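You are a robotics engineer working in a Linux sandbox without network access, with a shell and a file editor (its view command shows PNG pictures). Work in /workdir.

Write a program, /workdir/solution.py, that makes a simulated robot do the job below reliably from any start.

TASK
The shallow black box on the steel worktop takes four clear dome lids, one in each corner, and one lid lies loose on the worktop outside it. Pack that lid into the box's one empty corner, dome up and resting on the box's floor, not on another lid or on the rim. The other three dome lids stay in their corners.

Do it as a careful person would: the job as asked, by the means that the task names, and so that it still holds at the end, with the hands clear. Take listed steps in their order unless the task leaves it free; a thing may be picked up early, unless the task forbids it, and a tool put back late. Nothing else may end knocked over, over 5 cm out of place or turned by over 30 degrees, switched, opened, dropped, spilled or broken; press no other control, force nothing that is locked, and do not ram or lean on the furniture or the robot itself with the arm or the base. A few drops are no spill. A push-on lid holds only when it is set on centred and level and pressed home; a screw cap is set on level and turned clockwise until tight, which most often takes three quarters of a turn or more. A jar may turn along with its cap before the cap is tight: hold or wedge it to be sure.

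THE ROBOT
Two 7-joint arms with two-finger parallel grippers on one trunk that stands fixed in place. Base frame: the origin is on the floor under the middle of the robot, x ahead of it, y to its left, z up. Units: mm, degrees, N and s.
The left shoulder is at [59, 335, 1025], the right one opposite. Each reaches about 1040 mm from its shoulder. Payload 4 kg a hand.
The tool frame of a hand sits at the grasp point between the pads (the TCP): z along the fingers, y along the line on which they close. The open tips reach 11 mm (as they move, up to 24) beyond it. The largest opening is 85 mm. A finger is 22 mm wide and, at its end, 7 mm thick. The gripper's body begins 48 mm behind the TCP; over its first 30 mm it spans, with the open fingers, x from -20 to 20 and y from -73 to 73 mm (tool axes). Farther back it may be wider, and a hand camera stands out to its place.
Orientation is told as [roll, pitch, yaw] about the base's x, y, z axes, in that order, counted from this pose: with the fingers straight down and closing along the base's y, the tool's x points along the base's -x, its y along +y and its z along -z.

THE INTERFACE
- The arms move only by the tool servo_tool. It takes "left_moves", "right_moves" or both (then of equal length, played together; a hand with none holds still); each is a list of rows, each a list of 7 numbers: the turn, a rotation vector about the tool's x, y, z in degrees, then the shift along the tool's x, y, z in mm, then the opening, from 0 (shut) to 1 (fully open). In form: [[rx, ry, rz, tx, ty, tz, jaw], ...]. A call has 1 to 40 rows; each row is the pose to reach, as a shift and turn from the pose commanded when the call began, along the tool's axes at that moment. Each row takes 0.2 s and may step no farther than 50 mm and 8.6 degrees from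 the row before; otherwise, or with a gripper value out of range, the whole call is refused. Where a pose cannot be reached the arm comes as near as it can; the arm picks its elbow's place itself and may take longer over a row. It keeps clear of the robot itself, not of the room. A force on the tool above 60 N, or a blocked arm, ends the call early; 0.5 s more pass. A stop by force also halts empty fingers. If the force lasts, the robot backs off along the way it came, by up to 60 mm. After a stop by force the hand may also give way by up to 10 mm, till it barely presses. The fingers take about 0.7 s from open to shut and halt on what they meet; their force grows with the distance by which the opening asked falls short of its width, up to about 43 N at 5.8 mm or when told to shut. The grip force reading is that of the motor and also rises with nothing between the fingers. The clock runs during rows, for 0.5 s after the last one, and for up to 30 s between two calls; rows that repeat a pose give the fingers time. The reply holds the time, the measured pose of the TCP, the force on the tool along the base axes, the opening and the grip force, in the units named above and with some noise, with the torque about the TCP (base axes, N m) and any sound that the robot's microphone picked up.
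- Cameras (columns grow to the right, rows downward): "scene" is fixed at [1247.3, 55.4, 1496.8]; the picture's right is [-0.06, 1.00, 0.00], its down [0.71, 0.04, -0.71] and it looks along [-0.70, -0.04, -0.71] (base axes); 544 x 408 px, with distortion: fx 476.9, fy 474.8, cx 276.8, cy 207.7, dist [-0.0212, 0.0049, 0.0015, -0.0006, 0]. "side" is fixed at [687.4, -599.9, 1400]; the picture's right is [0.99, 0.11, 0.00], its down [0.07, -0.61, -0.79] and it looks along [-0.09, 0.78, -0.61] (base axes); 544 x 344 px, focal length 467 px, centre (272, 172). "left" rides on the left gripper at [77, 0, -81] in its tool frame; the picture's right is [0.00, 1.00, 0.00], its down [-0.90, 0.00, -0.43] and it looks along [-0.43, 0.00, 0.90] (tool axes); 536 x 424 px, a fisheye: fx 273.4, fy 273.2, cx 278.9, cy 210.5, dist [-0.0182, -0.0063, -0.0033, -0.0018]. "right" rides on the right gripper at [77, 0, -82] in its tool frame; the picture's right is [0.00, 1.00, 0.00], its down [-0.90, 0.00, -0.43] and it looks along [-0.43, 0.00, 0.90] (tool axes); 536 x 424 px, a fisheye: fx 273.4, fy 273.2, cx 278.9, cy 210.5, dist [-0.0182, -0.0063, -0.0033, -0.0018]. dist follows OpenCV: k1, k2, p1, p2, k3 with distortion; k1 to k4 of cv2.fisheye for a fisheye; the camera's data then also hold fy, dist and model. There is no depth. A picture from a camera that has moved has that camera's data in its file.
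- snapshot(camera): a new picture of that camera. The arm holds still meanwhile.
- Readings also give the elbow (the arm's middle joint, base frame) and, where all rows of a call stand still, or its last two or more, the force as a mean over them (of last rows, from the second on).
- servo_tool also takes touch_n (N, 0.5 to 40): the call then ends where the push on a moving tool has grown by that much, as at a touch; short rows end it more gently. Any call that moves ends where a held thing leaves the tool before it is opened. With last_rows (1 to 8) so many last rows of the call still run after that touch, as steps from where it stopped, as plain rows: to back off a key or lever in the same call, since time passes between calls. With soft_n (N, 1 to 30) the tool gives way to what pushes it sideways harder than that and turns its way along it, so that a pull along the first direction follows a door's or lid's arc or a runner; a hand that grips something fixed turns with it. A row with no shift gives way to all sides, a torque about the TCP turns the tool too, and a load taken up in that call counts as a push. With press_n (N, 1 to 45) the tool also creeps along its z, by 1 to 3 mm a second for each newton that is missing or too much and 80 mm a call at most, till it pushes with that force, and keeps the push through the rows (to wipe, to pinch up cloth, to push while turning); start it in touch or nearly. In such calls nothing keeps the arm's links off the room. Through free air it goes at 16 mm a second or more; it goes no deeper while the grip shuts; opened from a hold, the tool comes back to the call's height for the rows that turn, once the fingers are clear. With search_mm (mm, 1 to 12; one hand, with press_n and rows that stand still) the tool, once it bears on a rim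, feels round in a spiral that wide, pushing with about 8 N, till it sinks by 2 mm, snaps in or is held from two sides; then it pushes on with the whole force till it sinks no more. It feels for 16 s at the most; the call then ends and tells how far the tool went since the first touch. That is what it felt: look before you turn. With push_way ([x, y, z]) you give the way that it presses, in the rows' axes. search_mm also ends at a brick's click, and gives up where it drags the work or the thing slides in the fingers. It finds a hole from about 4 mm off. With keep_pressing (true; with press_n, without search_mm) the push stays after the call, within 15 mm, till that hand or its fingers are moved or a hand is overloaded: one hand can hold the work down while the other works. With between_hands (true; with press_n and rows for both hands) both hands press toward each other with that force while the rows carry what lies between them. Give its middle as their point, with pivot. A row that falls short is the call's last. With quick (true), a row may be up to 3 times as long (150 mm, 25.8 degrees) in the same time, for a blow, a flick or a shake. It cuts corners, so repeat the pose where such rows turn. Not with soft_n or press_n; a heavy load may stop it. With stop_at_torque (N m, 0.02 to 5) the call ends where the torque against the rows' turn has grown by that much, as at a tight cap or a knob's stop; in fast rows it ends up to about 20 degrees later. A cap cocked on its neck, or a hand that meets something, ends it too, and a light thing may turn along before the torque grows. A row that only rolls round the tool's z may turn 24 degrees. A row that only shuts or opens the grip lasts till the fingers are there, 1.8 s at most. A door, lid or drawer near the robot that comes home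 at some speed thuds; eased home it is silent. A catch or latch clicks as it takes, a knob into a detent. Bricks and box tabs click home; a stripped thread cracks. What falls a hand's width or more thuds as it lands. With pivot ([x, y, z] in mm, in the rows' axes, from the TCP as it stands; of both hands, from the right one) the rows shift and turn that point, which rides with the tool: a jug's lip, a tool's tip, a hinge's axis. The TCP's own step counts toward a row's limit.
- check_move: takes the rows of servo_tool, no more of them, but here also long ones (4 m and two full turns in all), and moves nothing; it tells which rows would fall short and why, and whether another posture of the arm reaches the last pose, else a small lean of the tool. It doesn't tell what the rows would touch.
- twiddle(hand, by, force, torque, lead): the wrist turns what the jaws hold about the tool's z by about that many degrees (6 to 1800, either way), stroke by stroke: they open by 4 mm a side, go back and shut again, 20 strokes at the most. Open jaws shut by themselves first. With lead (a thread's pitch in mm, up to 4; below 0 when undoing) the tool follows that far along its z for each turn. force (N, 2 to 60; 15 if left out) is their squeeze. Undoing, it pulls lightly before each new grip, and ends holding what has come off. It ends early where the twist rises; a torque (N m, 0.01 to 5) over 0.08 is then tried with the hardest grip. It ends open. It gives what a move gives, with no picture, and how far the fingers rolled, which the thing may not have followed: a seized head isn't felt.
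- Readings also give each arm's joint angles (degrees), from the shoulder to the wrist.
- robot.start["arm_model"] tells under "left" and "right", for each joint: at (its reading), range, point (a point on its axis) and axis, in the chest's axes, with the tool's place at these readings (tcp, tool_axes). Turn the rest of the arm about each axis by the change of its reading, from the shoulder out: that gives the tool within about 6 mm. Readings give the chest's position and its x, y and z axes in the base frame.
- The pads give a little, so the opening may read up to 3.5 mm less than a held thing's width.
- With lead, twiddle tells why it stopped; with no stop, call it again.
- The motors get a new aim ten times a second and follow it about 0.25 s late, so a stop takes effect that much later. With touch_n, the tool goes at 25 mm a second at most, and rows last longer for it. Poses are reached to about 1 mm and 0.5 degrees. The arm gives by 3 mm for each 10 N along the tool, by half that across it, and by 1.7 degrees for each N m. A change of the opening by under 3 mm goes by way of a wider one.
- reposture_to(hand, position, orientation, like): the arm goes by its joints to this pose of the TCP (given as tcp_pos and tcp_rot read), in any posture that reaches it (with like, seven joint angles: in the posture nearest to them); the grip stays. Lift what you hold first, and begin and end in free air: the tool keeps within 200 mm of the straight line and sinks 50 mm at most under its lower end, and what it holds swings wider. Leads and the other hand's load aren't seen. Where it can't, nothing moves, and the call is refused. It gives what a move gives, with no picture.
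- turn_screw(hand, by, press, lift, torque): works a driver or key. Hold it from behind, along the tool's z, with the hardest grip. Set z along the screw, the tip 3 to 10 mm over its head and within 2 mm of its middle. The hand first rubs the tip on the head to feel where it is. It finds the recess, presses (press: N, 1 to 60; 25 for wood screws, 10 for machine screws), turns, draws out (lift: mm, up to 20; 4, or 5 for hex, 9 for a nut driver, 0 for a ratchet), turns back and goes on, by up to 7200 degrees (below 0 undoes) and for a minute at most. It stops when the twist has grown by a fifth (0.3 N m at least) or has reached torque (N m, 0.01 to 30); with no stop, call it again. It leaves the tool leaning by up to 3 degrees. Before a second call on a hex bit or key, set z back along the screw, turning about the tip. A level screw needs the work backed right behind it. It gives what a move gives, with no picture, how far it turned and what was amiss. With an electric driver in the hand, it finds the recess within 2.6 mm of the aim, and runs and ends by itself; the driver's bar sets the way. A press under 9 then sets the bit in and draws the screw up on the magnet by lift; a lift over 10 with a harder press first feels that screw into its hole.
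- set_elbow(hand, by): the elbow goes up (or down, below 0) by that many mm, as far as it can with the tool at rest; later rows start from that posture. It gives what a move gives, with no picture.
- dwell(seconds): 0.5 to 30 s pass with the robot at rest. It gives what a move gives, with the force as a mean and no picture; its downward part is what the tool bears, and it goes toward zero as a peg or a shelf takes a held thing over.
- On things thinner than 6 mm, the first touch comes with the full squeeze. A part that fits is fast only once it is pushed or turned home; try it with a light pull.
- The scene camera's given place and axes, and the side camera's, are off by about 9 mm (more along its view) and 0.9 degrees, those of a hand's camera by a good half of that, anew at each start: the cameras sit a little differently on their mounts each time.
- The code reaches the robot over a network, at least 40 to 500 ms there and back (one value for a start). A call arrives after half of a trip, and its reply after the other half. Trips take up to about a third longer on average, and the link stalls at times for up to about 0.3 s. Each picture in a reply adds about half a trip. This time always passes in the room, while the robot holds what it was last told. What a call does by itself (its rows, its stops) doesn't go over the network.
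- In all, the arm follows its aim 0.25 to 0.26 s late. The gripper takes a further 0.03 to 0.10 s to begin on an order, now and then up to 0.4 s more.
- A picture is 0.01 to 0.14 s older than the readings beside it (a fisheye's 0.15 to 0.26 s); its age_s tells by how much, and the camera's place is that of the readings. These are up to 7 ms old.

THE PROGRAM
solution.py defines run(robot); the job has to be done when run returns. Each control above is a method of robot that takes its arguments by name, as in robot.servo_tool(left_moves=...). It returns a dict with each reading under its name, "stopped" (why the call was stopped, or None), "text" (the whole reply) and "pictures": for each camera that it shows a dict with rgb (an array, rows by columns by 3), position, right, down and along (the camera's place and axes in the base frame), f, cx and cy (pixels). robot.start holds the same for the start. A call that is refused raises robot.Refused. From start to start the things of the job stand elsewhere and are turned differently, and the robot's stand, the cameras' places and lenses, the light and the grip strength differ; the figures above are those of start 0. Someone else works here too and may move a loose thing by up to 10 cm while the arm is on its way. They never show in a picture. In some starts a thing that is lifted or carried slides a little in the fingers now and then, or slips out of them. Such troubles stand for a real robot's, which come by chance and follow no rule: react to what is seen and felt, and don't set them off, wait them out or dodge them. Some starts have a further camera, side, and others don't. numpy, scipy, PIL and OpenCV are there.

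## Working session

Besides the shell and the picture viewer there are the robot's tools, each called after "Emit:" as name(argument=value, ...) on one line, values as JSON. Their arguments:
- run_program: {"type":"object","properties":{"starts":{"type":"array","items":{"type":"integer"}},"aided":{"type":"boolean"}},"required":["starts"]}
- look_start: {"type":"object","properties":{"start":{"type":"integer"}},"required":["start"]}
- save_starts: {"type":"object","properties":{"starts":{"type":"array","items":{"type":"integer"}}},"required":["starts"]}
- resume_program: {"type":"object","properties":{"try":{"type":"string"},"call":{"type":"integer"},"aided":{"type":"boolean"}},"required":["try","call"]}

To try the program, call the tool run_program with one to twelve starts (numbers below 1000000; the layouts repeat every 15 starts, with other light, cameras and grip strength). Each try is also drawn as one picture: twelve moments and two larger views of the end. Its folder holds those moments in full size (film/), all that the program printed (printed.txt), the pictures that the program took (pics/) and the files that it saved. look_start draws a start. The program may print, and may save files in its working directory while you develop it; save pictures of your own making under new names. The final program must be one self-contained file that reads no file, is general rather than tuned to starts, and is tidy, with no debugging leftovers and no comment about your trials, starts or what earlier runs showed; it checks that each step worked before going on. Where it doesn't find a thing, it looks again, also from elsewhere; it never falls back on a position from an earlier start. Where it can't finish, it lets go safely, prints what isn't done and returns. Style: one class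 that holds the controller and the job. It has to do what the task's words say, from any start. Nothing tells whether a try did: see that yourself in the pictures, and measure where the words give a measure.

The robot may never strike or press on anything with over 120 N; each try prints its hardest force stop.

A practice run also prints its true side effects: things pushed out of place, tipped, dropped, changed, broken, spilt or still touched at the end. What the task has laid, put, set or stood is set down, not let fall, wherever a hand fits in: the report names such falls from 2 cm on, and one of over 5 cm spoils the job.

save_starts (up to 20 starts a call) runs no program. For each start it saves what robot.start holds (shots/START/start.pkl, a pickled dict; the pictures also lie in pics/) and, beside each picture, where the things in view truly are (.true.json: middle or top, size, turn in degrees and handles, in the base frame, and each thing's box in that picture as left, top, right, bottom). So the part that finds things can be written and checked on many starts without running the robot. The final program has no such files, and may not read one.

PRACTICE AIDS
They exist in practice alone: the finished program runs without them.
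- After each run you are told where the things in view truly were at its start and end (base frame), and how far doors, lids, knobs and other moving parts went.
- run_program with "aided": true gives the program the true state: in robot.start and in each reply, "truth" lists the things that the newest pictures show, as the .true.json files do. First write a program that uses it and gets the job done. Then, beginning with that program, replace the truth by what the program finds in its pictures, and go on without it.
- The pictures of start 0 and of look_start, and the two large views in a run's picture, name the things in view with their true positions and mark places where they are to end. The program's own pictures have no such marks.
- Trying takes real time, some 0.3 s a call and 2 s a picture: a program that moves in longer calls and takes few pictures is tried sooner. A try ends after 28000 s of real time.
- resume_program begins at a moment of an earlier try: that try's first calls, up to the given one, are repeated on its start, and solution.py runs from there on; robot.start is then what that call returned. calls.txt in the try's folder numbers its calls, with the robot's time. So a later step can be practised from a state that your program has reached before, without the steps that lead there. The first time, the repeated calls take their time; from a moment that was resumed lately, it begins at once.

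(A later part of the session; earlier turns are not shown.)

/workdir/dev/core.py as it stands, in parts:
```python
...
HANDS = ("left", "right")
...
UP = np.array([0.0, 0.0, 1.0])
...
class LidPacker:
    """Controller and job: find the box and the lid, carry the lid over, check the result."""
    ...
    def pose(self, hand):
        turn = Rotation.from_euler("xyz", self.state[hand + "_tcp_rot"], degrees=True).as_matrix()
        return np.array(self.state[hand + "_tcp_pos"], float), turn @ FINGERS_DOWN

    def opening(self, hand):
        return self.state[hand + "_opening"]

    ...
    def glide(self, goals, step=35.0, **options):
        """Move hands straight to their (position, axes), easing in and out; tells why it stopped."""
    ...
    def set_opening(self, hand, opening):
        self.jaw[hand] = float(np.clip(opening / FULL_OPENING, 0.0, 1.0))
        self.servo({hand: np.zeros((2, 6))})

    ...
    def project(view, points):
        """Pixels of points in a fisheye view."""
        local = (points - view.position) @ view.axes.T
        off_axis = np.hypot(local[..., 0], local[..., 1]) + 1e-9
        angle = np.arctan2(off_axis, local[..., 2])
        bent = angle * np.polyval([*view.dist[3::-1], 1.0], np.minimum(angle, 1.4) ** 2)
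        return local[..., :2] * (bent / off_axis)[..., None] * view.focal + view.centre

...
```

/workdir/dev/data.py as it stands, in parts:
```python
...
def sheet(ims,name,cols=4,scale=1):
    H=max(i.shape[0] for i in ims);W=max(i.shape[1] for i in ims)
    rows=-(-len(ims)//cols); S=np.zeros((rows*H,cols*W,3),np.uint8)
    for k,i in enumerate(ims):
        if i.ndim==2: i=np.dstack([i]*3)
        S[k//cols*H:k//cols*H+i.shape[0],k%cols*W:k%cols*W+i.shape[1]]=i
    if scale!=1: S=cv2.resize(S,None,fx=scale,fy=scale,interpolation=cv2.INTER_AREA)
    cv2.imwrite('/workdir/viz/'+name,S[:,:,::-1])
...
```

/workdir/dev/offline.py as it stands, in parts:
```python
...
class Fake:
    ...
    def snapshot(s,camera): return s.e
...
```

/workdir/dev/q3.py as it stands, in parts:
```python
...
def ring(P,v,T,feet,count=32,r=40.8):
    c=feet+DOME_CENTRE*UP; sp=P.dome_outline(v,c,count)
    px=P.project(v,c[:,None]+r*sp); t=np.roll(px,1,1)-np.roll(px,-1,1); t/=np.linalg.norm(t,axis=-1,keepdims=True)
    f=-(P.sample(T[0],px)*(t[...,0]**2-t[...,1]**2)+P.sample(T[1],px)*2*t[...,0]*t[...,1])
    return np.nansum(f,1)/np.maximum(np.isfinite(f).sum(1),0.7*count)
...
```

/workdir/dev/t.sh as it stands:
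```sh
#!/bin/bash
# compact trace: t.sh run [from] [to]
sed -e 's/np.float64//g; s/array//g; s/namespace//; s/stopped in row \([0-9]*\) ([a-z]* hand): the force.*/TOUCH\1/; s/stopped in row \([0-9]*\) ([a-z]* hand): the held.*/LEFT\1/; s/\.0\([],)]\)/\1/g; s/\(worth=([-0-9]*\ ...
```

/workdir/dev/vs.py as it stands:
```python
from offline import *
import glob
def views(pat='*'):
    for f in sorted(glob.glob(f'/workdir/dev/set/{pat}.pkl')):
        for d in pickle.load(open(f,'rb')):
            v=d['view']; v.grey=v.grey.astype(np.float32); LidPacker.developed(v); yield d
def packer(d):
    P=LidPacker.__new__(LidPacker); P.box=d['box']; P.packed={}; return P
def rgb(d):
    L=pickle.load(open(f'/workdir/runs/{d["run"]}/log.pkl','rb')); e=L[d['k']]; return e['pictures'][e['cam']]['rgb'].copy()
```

```bash
cd /workdir; dev/t.sh 028_start195 0 70
```

```text
 #1 t3.4 left 9 [434.1, 150.1, 1079.5] [0.1, 0.1, -179.7] op 85.1 0.1 F [0.6, 0.6, 0.5] 
 #1 t3.4 right 9 [520.7, -153.1, 1028.5] [-0.2, 0.2, 179.9] op 84.9 0.1 F [0.5, 0.7, -0.5] 
 #2 t6.6 left 11 [690.5, 229.9, 1079.5] [-0.3, 39.9, 179.5] op 85.1 0.0 F [-0.2, -0.1, -0.5] 
 #2 t6.6 right 11 [691.5, -230.3, 1079.9] [-0.1, 39.8, -179.9] op 84.9 0.1 F [1.2, 0.9, 0.3] 
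 #3 snap left pic1 [([820, -122, 822], 0, 800), ([745, 212, 825], 0, 803), ([855, 216, 825], 0, 803), ([859, 116, 825], 0, 803)]
 #4 snap right pic2 [([820, -122, 822], 0, 800)]
 #5 t12.3 right 10 [520.1, -399.3, 1080.6] [-0.2, 30, 180] op 84.9 0.0 F [0.1, -0.2, -1.2] 
 #6 t14.2 left 5 [729.7, 181.3, 1020.3] [0, 31.9, 167] op 85.1 0.0 F [-0.5, -0.7, 0.7] 
 #7 snap left pic3 [([820, -122, 822], 0, 800)]
view_box_from_above (True, ([801.1, 163.5, 1.9]), {0: ([55.5, 50.3, 3. ]), 1: ([-55.4, 50.7, 3. ]), 3: ([ 55.7, -50.5, 3. ])})
 #8 t22.3 left 13 [519.2, 398.7, 1079.7] [0.2, 29.9, -180] op 85.1 0.0 F [-0.2, -0.2, -0.2] 
 #9 t26.1 right 15 [777.8, -180.2, 967.8] [0.1, 31.7, -164.3] op 84.9 0.0 F [-0.5, -0.7, -0.2] 
 #10 snap right pic4 [([820, -122, 822], 0, 800)]
 #11 t29.0 right 5 [753.1, -93.1, 970.9] [0.4, 32.1, -164.1] op 84.9 0.0 F [-0.7, -0.1, 0.5] 
 #12 snap right pic5 [([820, -122, 822], 0, 800)]
confirm_lid (([ 821.5, -121.6, 800. ]), ([ 0., 0., 100.]))
plan_grip (hand='right', lean=30, height=11, spot=None, worth=(0.1))
 #13 t38.1 right 7 [825, -120.8, 889.7] [-0.1, 30.1, -164.8] op 84.9 0.0 F [-0.5, 0, 0.4] 
 #14 snap right pic6 [([820, -122, 822], 0, 800)]
 #15 t40.8 right 3 [824, -121.4, 889.9] [-0.1, 30.2, -165.3] op 84.9 0.1 F [-0.3, 0.1, -0.4] 
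 #16 snap right pic7 [([820, -122, 822], 0, 800)]
hover_over_lid [ 819.4 -122.4 800. ]
 #17 t43.9 right 5 [823.2, -121.4, 864.8] [0, 29.8, -164.9] op 84.9 0.0 F [0.1, 0.5, -0.1] 
 #18 snap right pic8 [([820, -122, 822], 0, 800)]
 #19 t48.2 right 12 [823.1, -121.4, 825.8] [0, 29.8, -164.9] op 84.9 0.1 F [0.1, 0.5, -0.5] 
 #20 t49.9 right 2 [824, -121.9, 830] [0.2, 30.3, -164.8] op 75.1 40.8 F [1.5, -0.5, 3.3] 
pick_up (hand='right', lean=30, height=11, spot=None, worth=(0.1), heading=15, offset=([-19.1, -0. , 23.6]), width=75.1, droop=(0))
plan_way [([ -44.7, -166.1, 3. ]), ([-55. , -48.5, 3. ])]
 #21 t51.8 right 4 [823.3, -121.7, 844.5] [0, 30.1, -164.9] op 75.1 40.7 F [-0.2, -0.7, 0] 
 #22 t53.3 right 3 [824.3, -121.3, 847.8] [0, 30.1, -164.9] op 75.1 40.9 F [-0.2, 0.1, 0.6] 
 #23 t55.8 right 8 [768.4, -8.6, 847.1] [0.2, 30.1, -179.1] op 75.1 40.3 F [1, 1.2, -0.7] 
 #24 snap right pic9 [([761, -8, 839], 0, 818)]
follow_box [802.9 164.8 1.8]
 #25 t58.6 right 5 [768.6, -9.3, 873.5] [0.2, 30.1, -179.6] op 75.1 40.4 F [0.2, 0.6, -0.1] 
 #26 t62.6 right 6 [758.6, 62.9, 878.1] [-0.2, 30.4, -179.6] op 67.4 34.3 F [-1, 1.9, 5.7] TOUCH3
put_into_corner SETBACK the lid slid in the fingers
plan_way [([ -51.9, -100.3, 31.7]), ([-55. , -48.5, 3. ])]
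 #27 t64.7 right 3 [759.7, 60, 888] [0, 30.6, -179.7] op 58.4 6.9 F [0.5, -0.2, 4] 
put_into_corner SETBACK the lid slipped out of the fingers
work_round False
 #28 t67.2 right 2 [759.8, 60.1, 887.8] [0.1, 30.7, -179.6] op 85.1 0.1 F [0.9, -0.2, 0] 
 #29 t69.1 right 5 [760.1, 59.5, 921.6] [0.4, 30.3, -179.5] op 85.1 0.0 F [-0.4, 1.6, 0.7] 
 #30 t71.0 right 5 [760, 59.4, 965.6] [0.4, 30.3, -179.5] op 85.1 0.0 F [-0.6, 0, -0.6] 
 #31 t76.3 right 21 [520.9, -401.7, 1077.4] [-0.2, 30.1, 179.8] op 85.1 0.1 F [0.2, 0.2, 0.6] 
 #32 t79.8 left 13 [727.7, 182.1, 1019.6] [0, 31.9, 167.2] op 85.1 0.1 F [-0.5, -0.2, -0.1] 
 #33 snap left pic10 [([751, 145, 825], 180, 803), ([745, 217, 825], 0, 803), ([855, 215, 825], 0, 803), ([859, 115, 825], 0, 803)]
view_box_from_above (True, ([802. , 162.3, 2.2]), {0: ([55.2, 50.2, 3. ]), 1: ([-56.1, 57.3, 3. ]), 3: ([ 55.3, -50.7, 3. ])})
 #34 t84.0 left 7 [682.8, 40.1, 969.2] [0.1, 31.9, 158.2] op 85.1 0.1 F [-0.3, 0.7, -0.5] 
 #35 snap left pic11 []
 #36 t86.8 left 5 [716.5, 123.5, 971.7] [0, 32.1, 158.7] op 85.1 0.0 F [0.2, 0.2, -0.6] 
 #37 snap left pic12 []
confirm_lid (([753.4, 145.3, 835.7]), ([ 2., -41., 91.]))
plan_grip (hand='right', lean=30, height=14, spot=None, worth=(-0.4))
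 #38 t97.8 left 15 [521.1, 401.2, 1079.2] [0.3, 30.1, 179.9] op 85.1 0.0 F [-0.9, -1, -0.7] 
 #39 t105.6 right 34 [754.3, 148.9, 924] [-0.3, 29.7, -135] op 85.1 0.1 F [0.1, -0.2, 0.4] 
 #40 snap right pic13 []
hover_over_lid [752.8 146.6 835.7]
 #41 t108.5 right 5 [755.7, 149.5, 901.8] [-0.2, 30.1, -135.1] op 85.1 0.0 F [-0.1, -0.5, 0] 
 #42 snap right pic14 []
 #43 t112.7 right 11 [755.3, 150.9, 865] [0.3, 29.9, -134.8] op 85.1 0.1 F [-0.2, 0.4, 0.1] 
 #44 t114.3 right 2 [755.5, 150.7, 865.2] [0.3, 29.9, -134.8] op 57.0 0.0 F [0.3, -0.2, -0.1] 
pick_up SETBACK the lid slipped out of the fingers
work_round SETBACK the lid slipped out of the fingers
 #45 t116.0 right 2 [755.4, 150.7, 865.3] [0.3, 29.9, -134.8] op 85.1 0.1 F [-0.2, -0.3, -0.2] 
 #46 t118.3 right 7 [755.7, 150.8, 924.4] [0.4, 30, -134.8] op 85.1 0.1 F [0.9, 0.4, 0.2] 
 #47 t120.2 right 5 [755.7, 150.3, 965.3] [0.4, 30, -134.8] op 85.1 0.1 F [0.2, 0.3, 0.2] 
 #48 t125.9 right 24 [519.3, -400.5, 1079.1] [-0.2, 29.8, 180] op 85.1 0.1 F [-0.4, 0.2, 0.1] 
 #49 t129.4 left 13 [727.3, 180, 1018.1] [-0.2, 32, 166.8] op 85.1 0.0 F [0.5, -0.5, 1.2] 
 #50 snap left pic15 [([754, 144, 825], 180, 803)]
view_box_from_above (True, ([801.7, 162.9, 2.2]), {0: ([55., 50., 3.]), 1: ([-56. , 57.3, 3. ]), 3: ([ 55. , -50.5, 3. ])})
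 #51 t133.2 left 5 [683.8, 119.8, 971.5] [0, 31.9, 165] op 85.1 0.2 F [-0.9, -0.6, -0.8] 
 #52 snap left pic16 []
 #53 t136.0 left 5 [706.7, 206.4, 970.3] [0.1, 31.9, 165] op 85.1 0.0 F [-0.3, -0.5, -0.8] 
 #54 snap left pic17 []
confirm_lid (None, ([ 0., 0., 100.]))
 #55 t143.0 left 10 [689.4, 230.1, 1079.5] [-0.2, 40.4, 179.5] op 85.1 0.1 F [0.2, -0.5, -0.1] 
 #55 t143.0 right 10 [691.1, -230.1, 1080.5] [-0.2, 40.1, 179.8] op 85.1 0.1 F [0.2, 0.2, 1.1] 
 #56 snap left pic18 []
 #57 snap right pic19 []
 #58 t150.7 left 6 [740.1, 139.2, 998.6] [-0.2, 40, 179.9] op 85.1 0.0 F [0.6, 1.2, -0.7] 
 #58 t150.7 right 6 [739.7, -140.6, 999.3] [-0.1, 40.1, 179.8] op 85.1 0.0 F [0.4, -0.4, -0.4] 
 #59 snap left pic20 []
 #60 snap right pic21 []
 #61 t159.5 left 12 [719.6, 421.8, 1020.6] [0.1, 39.7, -179.9] op 85.1 0.1 F [-0.5, -0.5, 0.7] 
 #61 t159.5 right 12 [720.3, -419.2, 1022.1] [0.2, 39.8, -180] op 85.1 0.1 F [-0.6, -0.3, 0.3] 
 #62 snap left pic22 []
 #63 snap right pic23 []
 #64 t167.9 left 9 [518.8, 398.4, 1079.5] [0.2, 29.9, 180] op 85.1 0.0 F [0, 0, -1] 
 #65 t171.2 right 12 [744.4, -695, 969.8] [-0.1, 32, 155.8] op 85.1 0.1 F [0.4, 0, -0.1] 
 #66 snap right pic24 []
 #67 t174.1 right 5 [781.2, -612.8, 970.1] [0, 32, 155.4] op 85.1 0.0 F [0.4, -0.2, -0.4] 
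 #68 snap right pic25 []
confirm_lid (None, ([ 0., 0., 100.]))
 #69 t181.9 left 15 [641.4, 321, 1129.1] [-0.1, 40.1, -179.8] op 85.1 0.0 F [-0.3, -0.4, 0] 
 #69 t181.9 right 15 [637.8, -321, 1129.6] [0.4, 40.1, -179.7] op 85.1 0.0 F [-0.6, 0.5, 0] 
 #70 snap left pic26 []
```

View /workdir/runs/028_start195/film.png

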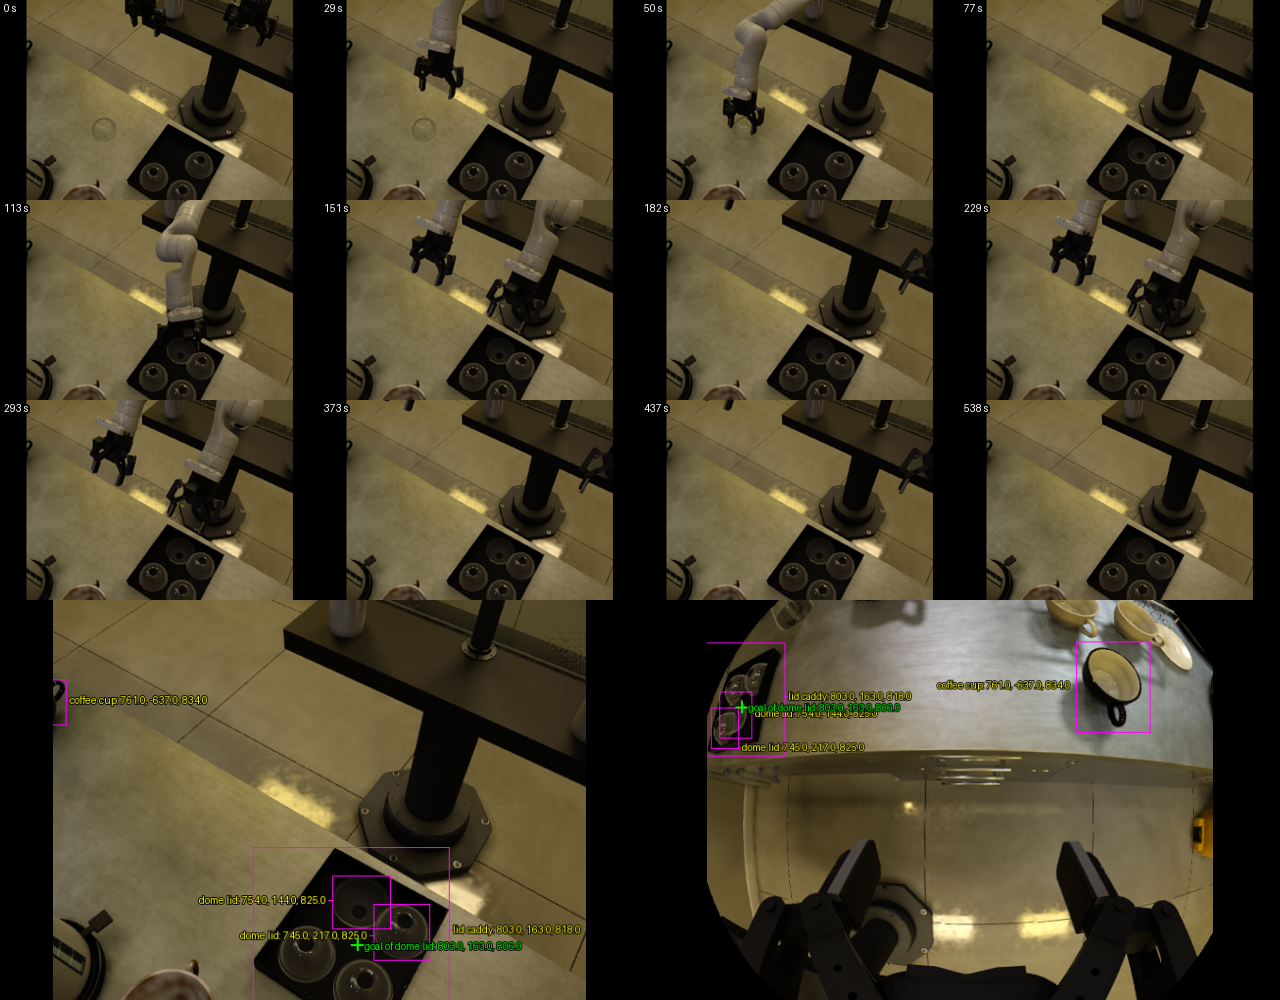

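```bash
cd /workdir; cat > dev/q15.py <<'EOF'
import glob,re,sys
for d in sorted(sum([glob.glob(f'runs/{n}_start*') for n in sys.argv[1:]],[])):
    try: T=open(d+'/trace.txt').read().split('\n')
    except Exception: continue
    out=[]
    for i,l in enumerate(T):
        if l.startswith('pick_up') and 'SETBACK' not in l:
            m=re.search(r"lean=(\d+), height=(\d+)",l)
            a=re.search(r"\[([-\d.]+), ([-\d.]+), ([-\d.]+)\] \[.*op ([\d.]+) ([\d.]+) F \[.*, ([-\d.]+)\]",T[i-1])
            b=re.search(r"\[([-\d.]+), ([-\d.]+), ([-\d.]+)\] \[",T[i-2])
            out.append(f"| L{m[1]} h{m[2]} op{a[4]} dz{float(a[3])-float(b[3]):.1f} Fz{a[6]}")
        if 'SETBACK the lid sl' in l and l.startswith('put'):
            a=re.search(r"\[([-\d.]+), ([-\d.]+), ([-\d.]+)\] \[.*op ([\d.]+) ([\d.]+) F \[.*, ([-\d.]+)\]",T[i-1])
            if a: out.append(f"SLIP z{float(a[3]):.0f} op{a[4]}/{a[5]} Fz{a[6]}")
        if re.search(r"\], (1[2-8]\d), 8",l) and 'FLIP' not in out: out.append('FLIP')
    print(d[5:],*out)
EOF
python3 dev/q15.py 021 022 024 028
```

```text
021_start0 | L30 h11 op80.8 dz0.4 Fz-0.1
021_start1 | L30 h11 op76.0 dz0.2 Fz1.4 | L30 h11 op76.5 dz0.5 Fz0.9
021_start2 | L36 h11 op79.0 dz-0.2 Fz0.5
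021_start3 | L30 h11 op79.0 dz0.3 Fz0.4 | L30 h11 op79.0 dz0.3 Fz0.6
021_start4 | L30 h11 op78.4 dz0.4 Fz0.3
021_start5 | L45 h11 op81.2 dz0.3 Fz0.8 | L33 h14 op76.8 dz0.0 Fz1.0
021_start6 | L39 h11 op77.0 dz0.2 Fz0.0 | L33 h14 op75.8 dz0.2 Fz0.2
021_start7 | L30 h11 op78.0 dz0.3 Fz0.2 | L48 h14 op75.3 dz0.1 Fz0.2 | L48 h14 op78.4 dz1.4 Fz2.2 | L54 h20 op59.0 dz4.1 Fz3.1 | L57 h17 op69.8 dz7.7 Fz5.0 | L57 h20 op72.3 dz1.2 Fz0.8
022_start0 | L30 h11 op81.3 dz0.3 Fz1.0 | L33 h14 op74.9 dz3.5 Fz2.3
022_start10 | L39 h11 op78.5 dz-0.1 Fz-0.1 | L33 h11 op80.2 dz1.4 Fz3.9
022_start11 | L33 h11 op76.8 dz0.0 Fz-0.6
022_start12 | L33 h11 op76.5 dz0.1 Fz-0.2 | L33 h11 op79.1 dz0.2 Fz1.0 | L33 h11 op77.7 dz0.3 Fz0.6 | L33 h11 op78.9 dz0.3 Fz1.4
022_start13 | L30 h11 op79.6 dz0.1 Fz-0.3 | L30 h11 op78.7 dz0.4 Fz0.7 | L30 h11 op76.7 dz0.1 Fz0.9
022_start14 | L30 h11 op76.4 dz-0.4 Fz-0.6 | L30 h11 op77.0 dz0.5 Fz0.7 | L30 h11 op76.5 dz0.3 Fz0.4
022_start2 | L36 h11 op78.1 dz0.3 Fz-0.4 | L30 h11 op79.8 dz0.3 Fz0.8
022_start3 | L30 h11 op79.1 dz0.0 Fz0.8
022_start5 | L30 h11 op80.8 dz0.5 Fz-0.1 | L30 h11 op79.5 dz0.2 Fz1.0
022_start7 | L42 h11 op75.8 dz1.3 Fz0.9
022_start8 | L30 h11 op80.9 dz0.3 Fz2.2
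022_start9 | L30 h11 op77.3 dz0.5 Fz0.4 | L48 h17 op73.7 dz0.4 Fz-0.6
024_start116 | L33 h11 op76.9 dz0.2 Fz-1.2
024_start118 | L30 h11 op80.0 dz0.6 Fz0.8 | L30 h11 op79.5 dz0.0 Fz0.0 SLIP z846 op56.9/0.1 Fz0.3 | L30 h11 op81.0 dz0.3 Fz0.3 SLIP z878 op74.3/43.0 Fz0.6 SLIP z886 op57.1/0.0 Fz0.1 | L30 h11 op78.4 dz0.6 Fz-0.3 SLIP z871 op75.5/42.6 Fz1.1
024_start121 | L30 h11 op76.0 dz0.1 Fz0.6 SLIP z847 op62.9/16.3 Fz4.2 | L30 h11 op77.1 dz0.3 Fz-0.1
024_start13 | L33 h11 op80.3 dz0.3 Fz0.9 SLIP z878 op57.2/0.1 Fz0.5 | L30 h11 op76.5 dz0.0 Fz1.0
024_start133 | L36 h14 op76.8 dz1.2 Fz1.7 SLIP z883 op57.0/0.0 Fz0.1 | L30 h11 op67.8 dz5.3 Fz4.9 | L30 h11 op78.3 dz0.5 Fz0.5
024_start136 | L30 h11 op76.5 dz0.3 Fz0.6 | L30 h11 op76.6 dz0.6 Fz1.6
024_start137 | L36 h11 op78.4 dz0.2 Fz-0.2
024_start14 | L30 h11 op77.4 dz0.0 Fz1.2 | L30 h11 op76.4 dz0.5 Fz0.0
024_start148 | L33 h11 op80.3 dz-0.1 Fz0.1 SLIP z852 op58.6/5.2 Fz6.5 | L30 h11 op77.4 dz0.4 Fz0.0
024_start149 | L30 h11 op76.9 dz0.3 Fz0.2 | L30 h11 op76.3 dz0.3 Fz0.0
024_start163
024_start2 | L36 h11 op78.2 dz0.5 Fz0.2
028_start195 | L30 h11 op75.1 dz4.2 Fz3.3 SLIP z878 op67.4/34.3 Fz5.7 SLIP z888 op58.4/6.9 Fz4.0 FLIP
028_start196 | L30 h11 op76.5 dz0.5 Fz0.6 | L30 h11 op77.2 dz0.4 Fz-0.3
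028_start197 | L36 h11 op78.2 dz0.5 Fz0.6 SLIP z871 op57.2/0.0 Fz-0.5
028_start198 | L30 h11 op79.5 dz0.5 Fz0.5
028_start199 | L30 h11 op77.2 dz0.9 Fz2.9
028_start200 | L30 h11 op80.9 dz0.2 Fz-0.2 | L39 h11 op78.3 dz0.3 Fz0.5 | L30 h11 op78.1 dz0.4 Fz0.9
028_start201 | L30 h11 op79.8 dz0.1 Fz0.2 SLIP z845 op68.7/22.4 Fz0.2 | L30 h11 op76.9 dz-0.7 Fz-0.3
028_start202 | L42 h11 op76.4 dz0.0 Fz0.0
028_start203 | L30 h11 op81.2 dz0.1 Fz0.2
028_start204 | L30 h11 op77.1 dz1.5 Fz2.3 | L51 h20 op71.6 dz1.7 Fz2.1 SLIP z858 op57.2/0.8 Fz1.3 | L48 h17 op73.2 dz0.6 Fz-0.4
028_start205 | L39 h11 op78.9 dz0.7 Fz1.0 SLIP z845 op57.2/0.1 Fz-0.1 | L39 h11 op76.9 dz0.0 Fz-0.7 | L33 h11 op77.2 dz0.1 Fz-0.8
028_start206 | L33 h11 op76.8 dz0.6 Fz-0.4 SLIP z853 op58.1/2.2 Fz1.7 | L33 h11 op76.8 dz1.7 Fz3.4 SLIP z870 op57.1/0.1 Fz0.2
```

```bash
cd /workdir; cat > dev/x_base.py <<'EOF'

np.set_printoptions(precision=1,suppress=True,linewidth=200)
def bare(robot,jaw):
    s=LidPacker.__new__(LidPacker); s.robot=robot; s.state=robot.start; s.jaw=dict(zip(HANDS,jaw)); s.grip=None
    return s
def rep(s,h,tag=''):
    o=s.state; print(tag,o['time'],o[h+'_tcp_pos'],'op',o[h+'_opening'],o[h+'_finger_force'],'F',o[h+'_ft_force'])
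def truth(s,h):
    o=s.robot.snapshot(camera=h); print('   ',[(t['centre'],t['tilt']) for t in o['truth'] if t['name']=='dome lid'])
EOF
cat > dev/x_1.py <<'EOF'
def run(robot):
    h='right'; s=bare(robot,(1,57/85)); rep(s,h); truth(s,h)
    s.set_opening(h,s.opening(h)+5.5); rep(s,h,'loose'); truth(s,h)
    p,a=s.pose(h); s.glide({h:(p+30*UP,a)},15.0); rep(s,h,'up'); truth(s,h)
    s.set_opening(h,85); truth(s,h)
EOF
cat dev/core.py dev/x_base.py dev/x_1.py > solution.py
```

```text
(no output)
```

Emit:
resume_program(try="028_start195", call=27, aided=true)

```text
start 195: the program ran to its end; ended at 72 s after 7 calls; force stops 0; side effects: none; picture: runs/029_start195/film.png
truly, at the start (base frame, mm): dome lid middle [820.0, -122.0, 822.0], turned -117.0 degrees; lid caddy middle [802.0, 164.0, 818.0], turned 2.0 degrees; dome lid middle [745.0, 212.0, 825.0], turned 2.0 degrees
truly, at the end (base frame, mm): dome lid middle [744.0, 113.0, 825.0], turned -117.0 degrees; lid caddy middle [802.0, 164.0, 818.0], turned 2.0 degrees; dome lid middle [745.0, 212.0, 825.0], turned 2.0 degrees; dome lid middle [859.0, 116.0, 825.0], turned 2.0 degrees; dome lid middle [855.0, 216.0, 825.0], turned 2.0 degrees; coffee dripper middle [1049.0, 66.0, 946.0], turned -160.0 degrees; glass coffee server middle [1045.0, 57.0, 856.0], turned -140.0 degrees; kettle switch middle [1007.0, -167.0, 838.0], turned to 0.0 degrees (shut 0.0, open 14.0); right bar fridge door middle [732.0, 127.0, 490.0], turned to 0.0 degrees (shut 0.0, open 105.0)
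truly, parts that move: kettle switch turns from 0 (shut) to 14 (open) degrees: 0 at the start, 0 to 0 on the way, 0 at the end; kettle lid turns from 0 (shut) to 82 (open) degrees: -0 at the start, -0 to -0 on the way, -0 at the end; top bar cabinet drawer slides from 0 (shut) to 475 (open) mm: 0 at the start, 0 to 0 on the way, 0 at the end; second bar cabinet drawer slides from 0 (shut) to 475 (open) mm: 0 at the start, 0 to 0 on the way, 0 at the end; right bar fridge door turns from 0 (shut) to 105 (open) degrees: 0 at the start, 0 to 0 on the way, 0 at the end
 64.3 [752.1, 114.3, 884.1] op 71.2 40.5 F [-0.6, 0.6, -0.1]
    [([744.0, 117.0, 868.0], 8), ([745.0, 212.0, 825.0], 0), ([859.0, 116.0, 825.0], 0), ([855.0, 216.0, 825.0], 0)]
loose 66.4 [752.1, 114.2, 883.7] op 76.6 0.0 F [-0.4, 0.0, 0.5]
    [([744.0, 113.0, 825.0], 0), ([745.0, 212.0, 825.0], 0), ([859.0, 116.0, 825.0], 0), ([855.0, 216.0, 825.0], 0)]
up 68.8 [752.1, 114.1, 913.9] op 76.6 0.0 F [-0.2, 0.9, -0.3]
    [([744.0, 113.0, 825.0], 0), ([745.0, 212.0, 825.0], 0), ([859.0, 116.0, 825.0], 0), ([855.0, 216.0, 825.0], 0)]
    [([744.0, 113.0, 825.0], 0), ([745.0, 212.0, 825.0], 0), ([859.0, 116.0, 825.0], 0), ([855.0, 216.0, 825.0], 0)]
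```

Emit:
resume_program(try="028_start195", call=26, aided=true)

```text
start 195: the program ran to its end; ended at 70 s after 7 calls; force stops 0; side effects: none; picture: runs/030_start195/film.png
truly, at the start (base frame, mm): dome lid middle [820.0, -122.0, 822.0], turned -117.0 degrees; lid caddy middle [802.0, 164.0, 818.0], turned 2.0 degrees; dome lid middle [745.0, 212.0, 825.0], turned 2.0 degrees
truly, at the end (base frame, mm): dome lid middle [743.0, 113.0, 825.0], turned -117.0 degrees; lid caddy middle [802.0, 164.0, 818.0], turned 2.0 degrees; dome lid middle [745.0, 212.0, 825.0], turned 2.0 degrees; dome lid middle [859.0, 116.0, 825.0], turned 2.0 degrees; dome lid middle [855.0, 216.0, 825.0], turned 2.0 degrees; coffee dripper middle [1049.0, 66.0, 946.0], turned -160.0 degrees; glass coffee server middle [1045.0, 57.0, 856.0], turned -140.0 degrees; kettle switch middle [1007.0, -167.0, 838.0], turned to 0.0 degrees (shut 0.0, open 14.0); right bar fridge door middle [732.0, 127.0, 490.0], turned to 0.0 degrees (shut 0.0, open 105.0)
truly, parts that move: kettle switch turns from 0 (shut) to 14 (open) degrees: 0 at the start, 0 to 0 on the way, 0 at the end; kettle lid turns from 0 (shut) to 82 (open) degrees: -0 at the start, -0 to -0 on the way, -0 at the end; top bar cabinet drawer slides from 0 (shut) to 475 (open) mm: 0 at the start, 0 to 0 on the way, 0 at the end; second bar cabinet drawer slides from 0 (shut) to 475 (open) mm: 0 at the start, 0 to 0 on the way, 0 at the end; right bar fridge door turns from 0 (shut) to 105 (open) degrees: 0 at the start, 0 to 0 on the way, 0 at the end
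 63.0 [751.8, 114.3, 872.2] op 71.2 40.5 F [-0.6, 0.7, -0.1]
    [([743.0, 117.0, 857.0], 8), ([745.0, 212.0, 825.0], 0), ([859.0, 116.0, 825.0], 0), ([855.0, 216.0, 825.0], 0)]
loose 65.1 [751.8, 114.0, 872.4] op 76.6 0.0 F [-0.4, 0.0, 0.5]
    [([743.0, 113.0, 825.0], 0), ([745.0, 212.0, 825.0], 0), ([859.0, 116.0, 825.0], 0), ([855.0, 216.0, 825.0], 0)]
up 67.4 [752.1, 113.6, 902.3] op 76.6 0.0 F [-0.2, 0.9, -0.3]
    [([743.0, 113.0, 825.0], 0), ([745.0, 212.0, 825.0], 0), ([859.0, 116.0, 825.0], 0), ([855.0, 216.0, 825.0], 0)]
    [([743.0, 113.0, 825.0], 0), ([745.0, 212.0, 825.0], 0), ([859.0, 116.0, 825.0], 0), ([855.0, 216.0, 825.0], 0)]
```

```bash
cd /workdir; cat > dev/q16.py <<'EOF'
import pickle,glob,numpy as np
n=0
for d in sorted(glob.glob('runs/0*_start*')):
    try: L=pickle.load(open(d+'/log.pkl','rb'))
    except Exception: continue
    seen=[]
    for i,l in enumerate(L):
        for t in l.get('truth',[]) or []:
            if t['name']=='dome lid' and t.get('tilt',0)>60:
                key=(tuple(int(round(c)) for c in t['centre']),int(t['tilt']))
                if not any(np.linalg.norm(np.subtract(key[0],k[0]))<3 for k,_ in seen): seen.append((key,i))
    box=[t for l in L for t in l.get('truth',[]) or [] if t['name']=='lid caddy']
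    if seen: print(d[5:],len(L),seen,box[-1]['centre'] if box else None)
EOF
python3 dev/q16.py; ls runs | cut -c1-3 | uniq -c | tr '\n' ' '
```

```text
015_start0 15 [(((796, 169, 825), 180), 10)] [802.0, 164.0, 818.0]
015_start12 15 [(((883, 75, 822), 180), 10)] [832.0, 321.0, 818.0]
015_start13 14 [(((880, 227, 837), 106), 9)] [835.0, 294.0, 818.0]
015_start15 15 [(((696, 0, 23), 172), 10), (((699, 2, 22), 180), 11)] [802.0, 164.0, 818.0]
015_start18 17 [(((871, 389, 825), 177), 12)] [808.0, 373.0, 818.0]
015_start19 15 [(((748, -181, 822), 180), 10)] [792.0, 77.0, 818.0]
015_start4 15 [(((764, -148, 822), 180), 10)] [792.0, 77.0, 818.0]
017_start5 99 [(((764, 1, 822), 180), 15)] [893.0, 232.0, 818.0]
020_start1 200 [(((838, 111, 822), 180), 14)] [852.0, 292.0, 818.0]
020_start14 220 [(((865, 252, 825), 180), 16), (((831, 279, 838), 179), 108), (((825, 276, 839), 179), 109), (((828, 265, 825), 180), 115)] [871.0, 220.0, 818.0]
020_start2 209 [(((753, 24, 822), 180), 23)] [773.0, 260.0, 818.0]
020_start4 87 [(((732, 54, 825), 180), 11), (((743, 22, 837), 180), 27), (((739, 18, 837), 180), 28), (((741, 20, 836), 180), 73)] [793.0, 77.0, 818.0]
020_start8 207 [(((774, -260, 822), 180), 10)] [823.0, -28.0, 818.0]
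023_start118 95 [(((869, 359, 825), 180), 11), (((861, 344, 825), 180), 71)] [830.0, 290.0, 818.0]
023_start13 95 [(((857, 55, 822), 180), 19)] [830.0, 290.0, 818.0]
023_start133 97 [(((828, 353, 825), 180), 27), (((841, 360, 825), 180), 33), (((830, 349, 825), 180), 51)] [829.0, 291.0, 818.0]
028_start195 97 [(((751, 145, 825), 180), 10), (((754, 144, 825), 180), 15)] [803.0, 163.0, 818.0]
      1 002       1 003       1 004       6 005       9 006       1 007       7 008       7 009       3 010       3 011       1 012       1 013       1 014      12 015       5 016       7 017       4 018       4 019      11 020       8 021      12 022      12 023      12 024       1 025       1 026       3 027      12 028       1 029       1 030 
```

```bash
cd /workdir; ls runs/028_start195/pics | head -30; python3 - <<'EOF'
import pickle,numpy as np,cv2
L=pickle.load(open('/workdir/runs/028_start195/log.pkl','rb'))
ims=[L[i]['pictures'][L[i]['cam']]['rgb'] for i in (10,11,13,14)]
im=np.vstack([np.hstack(ims[:2]),np.hstack(ims[2:])])
im=(255*(im/255.)**0.7).astype(np.uint8)
cv2.imwrite('/workdir/dev/v.png',im[...,::-1])
EOF
```

```text
000_left.json
000_left.png
000_right.json
000_right.png
000_scene.json
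000_scene.png
000_side.json
000_side.png
004_left.json
004_left.png
005_right.json
005_right.png
009_left.json
009_left.png
013_right.json
013_right.png
016_right.json
016_right.png
019_right.json
019_right.png
021_right.json
021_right.png
024_right.json
024_right.png
032_right.json
032_right.png
044_left.json
044_left.png
047_left.json
047_left.png
```

View /workdir/dev/v.png

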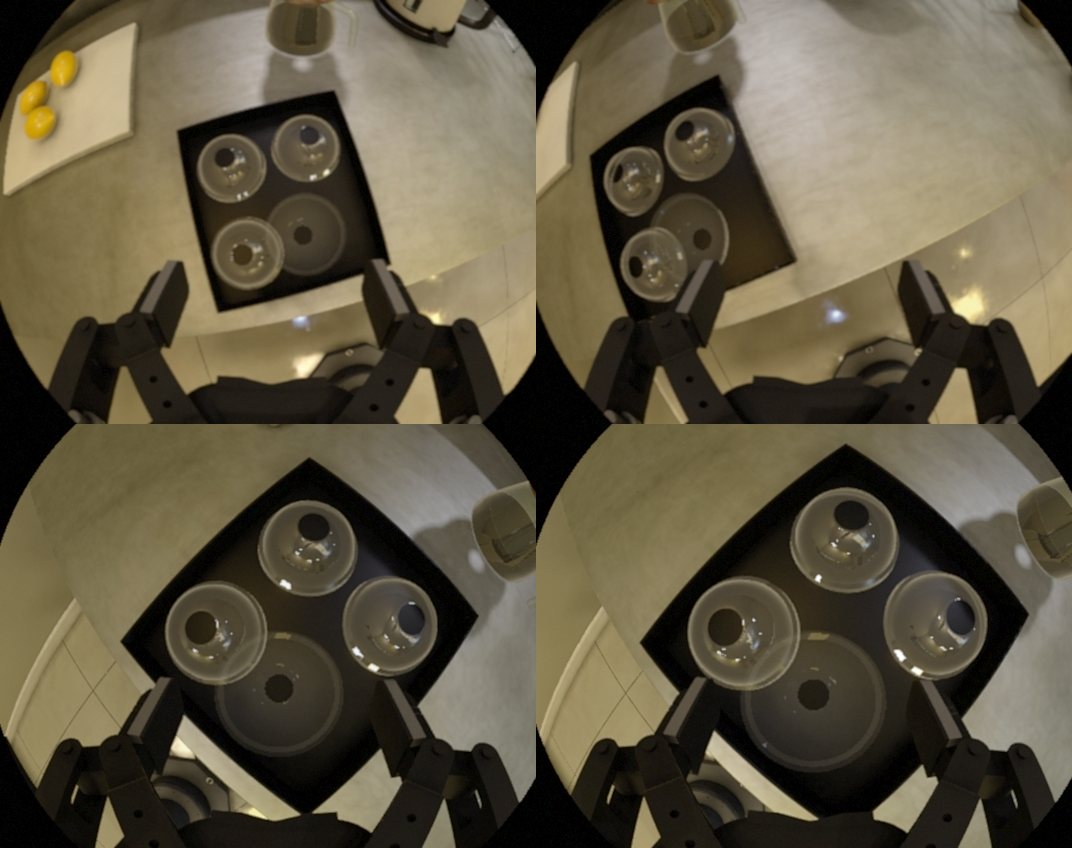

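```bash
cd /workdir/dev; cat offline.py; echo ------; cat q8.py; echo -----; cat q12.py; ls; ls set | wc -l
```

```text
from data import *
import importlib, core, time, sys
from core import *
np.set_printoptions(precision=1,suppress=True,linewidth=190)
class Fake:
    def __init__(s,L): s.start=L[0]
    def snapshot(s,camera): return s.e
def replay(L):
    r=Fake(L); P=LidPacker(r)
    def look(k):
        r.e=L[k]; P.state={**P.state,**L[k]}; return P.look(L[k]['cam'])
    return P,look
------
from vs import *
from multiprocessing import Pool
import os
def one(fn):
    V=list(views(fn)); out=[]; packed=None
    for i,d in enumerate(V):
        P=packer(d); v=d['view']
        if d['op']>84.5 and d['tcp'][2]>1000 and np.linalg.norm(v.position[:2]-d['box'][:2])<70:
            b,a=P.spot_box(v); P.box=b; box=b
            F=[P.dome_near(v,P.corner_place(c),22,-9) for c in range(4)]
            odd=[(P.to_box(t['centre']).round(),t['tilt']) for t in d['lids'] if t['tilt']>5]
            if odd: out.append(f"{d['run']} {d['k']} top {[(round(P.dome_score(v,f[None])[0],2),round(P.beyond_box(f))) for f in F]} {odd}".replace('np.float64',''))
            packed={c:f for c in range(4) if (f:=P.packed_lid(v,c)) is not None}
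        if i and d['op']>84.5 and packed and abs(d['tcp'][2]-970)<4 and abs(V[i-1]['tcp'][2]-970)<4 and 80<np.linalg.norm(d['tcp']-V[i-1]['tcp'])<100 and d['k']==V[i-1]['k']+1:
            P.box=box; P.packed=packed; vs=[V[i-1]['view'],v]; place=(vs[0].position+vs[1].position)/2
            foot,axis=P.lid_in_views(vs,place)
            if foot is None:
                out.append(f"{d['run']} {d['k']} pair NONE {[(P.to_box(t['centre']).round(),t['tilt']) for t in d['lids'] if P.from_lids(np.array(t['centre']))>10]}"); continue
            sc=[P.dome_score(w,foot[None],axis)[0] for w in vs]
            t=min(d['lids'],key=lambda t:np.linalg.norm(t['centre']-foot-22*axis),default=None)
            out.append(f"{d['run']} {d['k']} pair {np.round(sc,2).tolist()} near_packed {P.from_lids(foot):.0f} tilt {np.degrees(np.arccos(axis[2])):.0f} "+(f"true {t['tilt']} err {foot+22*axis-t['centre']}" if t else ''))
    return out
if __name__=='__main__':
    with Pool(2) as p:
        for o in p.imap(one,[f[:-4] for f in sorted(os.listdir('set')) if f>='019']): print('\n'.join(o))
-----
from vs import *
from multiprocessing import Pool
import os
def one(fn):
    out=[]
    for d in views(fn):
        P=packer(d); v=d['view']
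        if d['op']>83 and d['tcp'][2]>1000 and np.linalg.norm(v.position[:2]-d['box'][:2])<70:
            b,a=P.spot_box(v)
            if a<.6: continue
            P.box=b
            for c in range(4):
                f=P.dome_near(v,P.corner_place(c),33,-9); sc=P.dome_score(v,f[None])[0]
                t=min(d['lids'],key=lambda t:np.linalg.norm(t['centre']-f-22*UP)); e=np.linalg.norm(t['centre']-f-22*UP)
                out.append((d['run'],d['k'],c,round(sc,2),round(float(P.beyond_box(f))),round(e,1),t['tilt'],P.to_box(f)[:2].round().tolist()))
    return out
if __name__=='__main__':
    with Pool(2) as p: R=[r for o in p.imap(one,[f[:-4] for f in sorted(os.listdir('set')) if f>='019']) for r in o]
    T=[r for r in R if r[5]<6 and r[6]<5]; F=[r for r in R if r not in T]
    print(len(T),len(F)); print('true lowest',*sorted(T,key=lambda r:r[3])[:6],sep='\n'); print('false highest',*sorted(F,key=lambda r:-r[3])[:10],sep='\n')
cal1.py
cal2.py
cal3.py
core.py
core_v1.py
core_v2.py
core_v3.py
core_v4.py
core_v5.py
core_v6.py
core_v7.py
data.py
e1.py
e2.py
e3.py
harness.py
lib.py
mkset.py
mounts.pkl
mounts2.pkl
offline.py
prof.py
q1.py
q10.py
q11.py
q12.py
q13.py
q14.py
q15.py
q16.py
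q2.py
q3.pkl
q3.py
q4.py
q5.pkl
q5.py
q6.py
q7.py
q8.py
q8.txt
q9.py
s1.py
s2.py
s3.py
s4.py
set
t.sh
t1.py
t2.py
t3.py
t4.py
t5.py
t6.py
v.png
vis.py
vs.py
x_1.py
x_base.py
x_cross.py
x_drop.py
x_fall.py
x_grip.py
x_rate.py
x_rep.py
x_stage.py
x_why.py
84
```

```bash
cd /workdir/dev; cat vs.py; echo -----; cat mkset.py; echo ----; cat data.py; echo ----; cat x_stage.py; du -sh set ../runs; df -h /workdir | tail -1
```

```text
from offline import *
import glob
def views(pat='*'):
    for f in sorted(glob.glob(f'/workdir/dev/set/{pat}.pkl')):
        for d in pickle.load(open(f,'rb')):
            v=d['view']; v.grey=v.grey.astype(np.float32); LidPacker.developed(v); yield d
def packer(d):
    P=LidPacker.__new__(LidPacker); P.box=d['box']; P.packed={}; return P
def rgb(d):
    L=pickle.load(open(f'/workdir/runs/{d["run"]}/log.pkl','rb')); e=L[d['k']]; return e['pictures'][e['cam']]['rgb'].copy()
-----
from offline import *
import glob,os
from multiprocessing import Pool
def one(f):
    name=f.split('/')[-2]; out=f'/workdir/dev/set/{name}.pkl'
    if os.path.exists(out): return
    L=pickle.load(open(f,'rb'))
    if 'truth' not in L[0]: return
    P,look=replay(L); V=[]; box=None; seen=set()
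    for k in range(1,len(L)):
        e=L[k]; h=e['cam']; P.jaw[h]=1.0 if e[h+'_opening']>84.5 else .8
        key=(h,)+tuple(np.round(np.array(e[h+'_tcp_pos'])/8))
        if key in seen or k>60: continue
        seen.add(key)
        v=look(k)
        for t in L[0]['truth']*(box is None)+e['truth']:
            if t['name']=='lid caddy': box=np.array([*t['centre'][:2],t['yaw']])
        v.grey=v.grey.astype(np.float16); v.shade=None; v.grain=None
        V.append(dict(run=name,k=k,view=v,box=box,lids=[t for t in e['truth'] if t['name']=='dome lid'],op=e[h+'_opening'],tcp=np.array(e[h+'_tcp_pos'])))
    pickle.dump(V,open(out,'wb'))
if __name__=='__main__':
    os.makedirs('set',exist_ok=True)
    with Pool(2) as p: p.map(one,[f for f in sorted(glob.glob('/workdir/runs/*/log.pkl')) if f.split('/')[-2][:3]>='005' and f.split('/')[-2][:3] not in('018','010','011','012','013','014')],1)
----
import pickle,glob,numpy as np,cv2,re
def logs(pat='runs/00[56]_start*/log.pkl'):
    out=[]
    for f in sorted(glob.glob('/workdir/'+pat),key=lambda f:int(re.search(r'start(\d+)',f).group(1))):
        out.append((int(re.search(r'start(\d+)',f).group(1)),pickle.load(open(f,'rb'))))
    return out
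def sheet(ims,name,cols=4,scale=1):
    H=max(i.shape[0] for i in ims);W=max(i.shape[1] for i in ims)
    rows=-(-len(ims)//cols); S=np.zeros((rows*H,cols*W,3),np.uint8)
    for k,i in enumerate(ims):
        if i.ndim==2: i=np.dstack([i]*3)
        S[k//cols*H:k//cols*H+i.shape[0],k%cols*W:k%cols*W+i.shape[1]]=i
    if scale!=1: S=cv2.resize(S,None,fx=scale,fy=scale,interpolation=cv2.INTER_AREA)
    cv2.imwrite('/workdir/viz/'+name,S[:,:,::-1])
from scipy.spatial.transform import Rotation as Rot
R0=np.diag([-1.,1.,-1.])
def tool(e,h):
    return np.array(e[h+'_tcp_pos'],float), Rot.from_euler('xyz',e[h+'_tcp_rot'],degrees=True).as_matrix()@R0
def proj(p,X,pos=None,A=None):
    pos=p['position'] if pos is None else pos
    A=np.array([p['right'],p['down'],p['along']]) if A is None else A
    c=(np.asarray(X)-pos)@A.T
    r=np.hypot(c[...,0],c[...,1])+1e-9; th=np.arctan2(r,c[...,2]); k=p['dist']
    d=th*(1+k[0]*th**2+k[1]*th**4+k[2]*th**6+k[3]*th**8)/r
    return np.stack([p['cx']+p['f']*d*c[...,0],p['cy']+p['fy']*d*c[...,1]],-1)
----

# ---- staged drop: the fingers are opened at a chosen distance from the box's outline
_over=LidPacker.carry_over
def _o(self,place):
    at=STAGE[int(np.argmin([np.linalg.norm(np.subtract(b,self.box[:2])) for b in BOXES]))]
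    first=self.held_foot(); line=np.linspace(first,place,200); past=self.beyond_box(line)<at
    if not past.any(): return _over(self,place)
    LidPacker.carry_over=_over
    _over(self,line[past.argmax()]); hand=self.grip.hand; c=self.to_box(self.held_foot())
    self.set_opening(hand,85); self.set_opening(hand,85)
    T=[t for t in self.robot.r.snapshot(camera=hand)['truth'] if t['name']=='dome lid']
    t=max(T,key=lambda t:min(np.linalg.norm(np.array(t['centre'])-f-22*UP) for f in self.packed.values()))
    print('staged',at,'at',c.round(),'corner',CORNERS[self.corner],'->',self.to_box(t['centre']).round(),t['tilt'])
    self.lid,self.grip=self.held_foot(),None
    raise Setback('staged')
LidPacker.carry_over=_o
BOXES=[(802,164),(852,292),(773,253),(808,373),(792,77),(901,291),(903,309),(866,116),(823,-28),(888,62),(829,334),(837,239),(832,321),(830,290),(871,220)]
563M	set
4.7G	../runs
/dev/vda        252G  6.7G   75G   9% /
```

```bash
cd /workdir/dev; time python3 mkset.py; ls set | wc -l; cat > q17.py <<'EOF'
from vs import *
import os
ims=[]
for fn in ['017_start5','020_start1','020_start2','020_start8','023_start13','020_start14','020_start4','023_start118','023_start133','028_start195']:
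    n=0
    for d in views(fn):
        F=[t for t in d['lids'] if t['tilt']>150]
        if not F or abs(d['tcp'][2]-970)>4: continue
        P=packer(d); v=d['view']; c=np.array(F[0]['centre']); px=P.project(v,c)
        if np.linalg.norm(v.position[:2]-c[:2])>130: continue
        g=np.nan_to_num(v.grey); g=(255*(g/np.percentile(g,99.5)).clip(0,1)**.7).astype(np.uint8)
        g=cv2.copyMakeBorder(g,80,80,80,80,0); x,y=np.round(px).astype(int)+80
        im=cv2.cvtColor(cv2.resize(g[y-75:y+75,x-75:x+75],None,fx=2,fy=2,interpolation=cv2.INTER_CUBIC),cv2.COLOR_GRAY2RGB)
        a=np.radians(np.arange(0,360,30)); ring=np.c_[np.cos(a),np.sin(a),0*a]
        for pts,col in((c+22*UP+44.5*ring,(255,0,0)),(c-22*UP+12*ring[::2],(0,255,0))):
            for q in P.project(v,pts): cv2.circle(im,tuple(np.round((q-np.round(px)+75)*2).astype(int).tolist()),1,col,-1)
        ims.append(im); n+=1
        if n==2: break
sheet(ims,'flip.png',5)
EOF
python3 q17.py
```

```text
121
real	1m11.876s
user	2m8.814s
sys	0m9.062s
```

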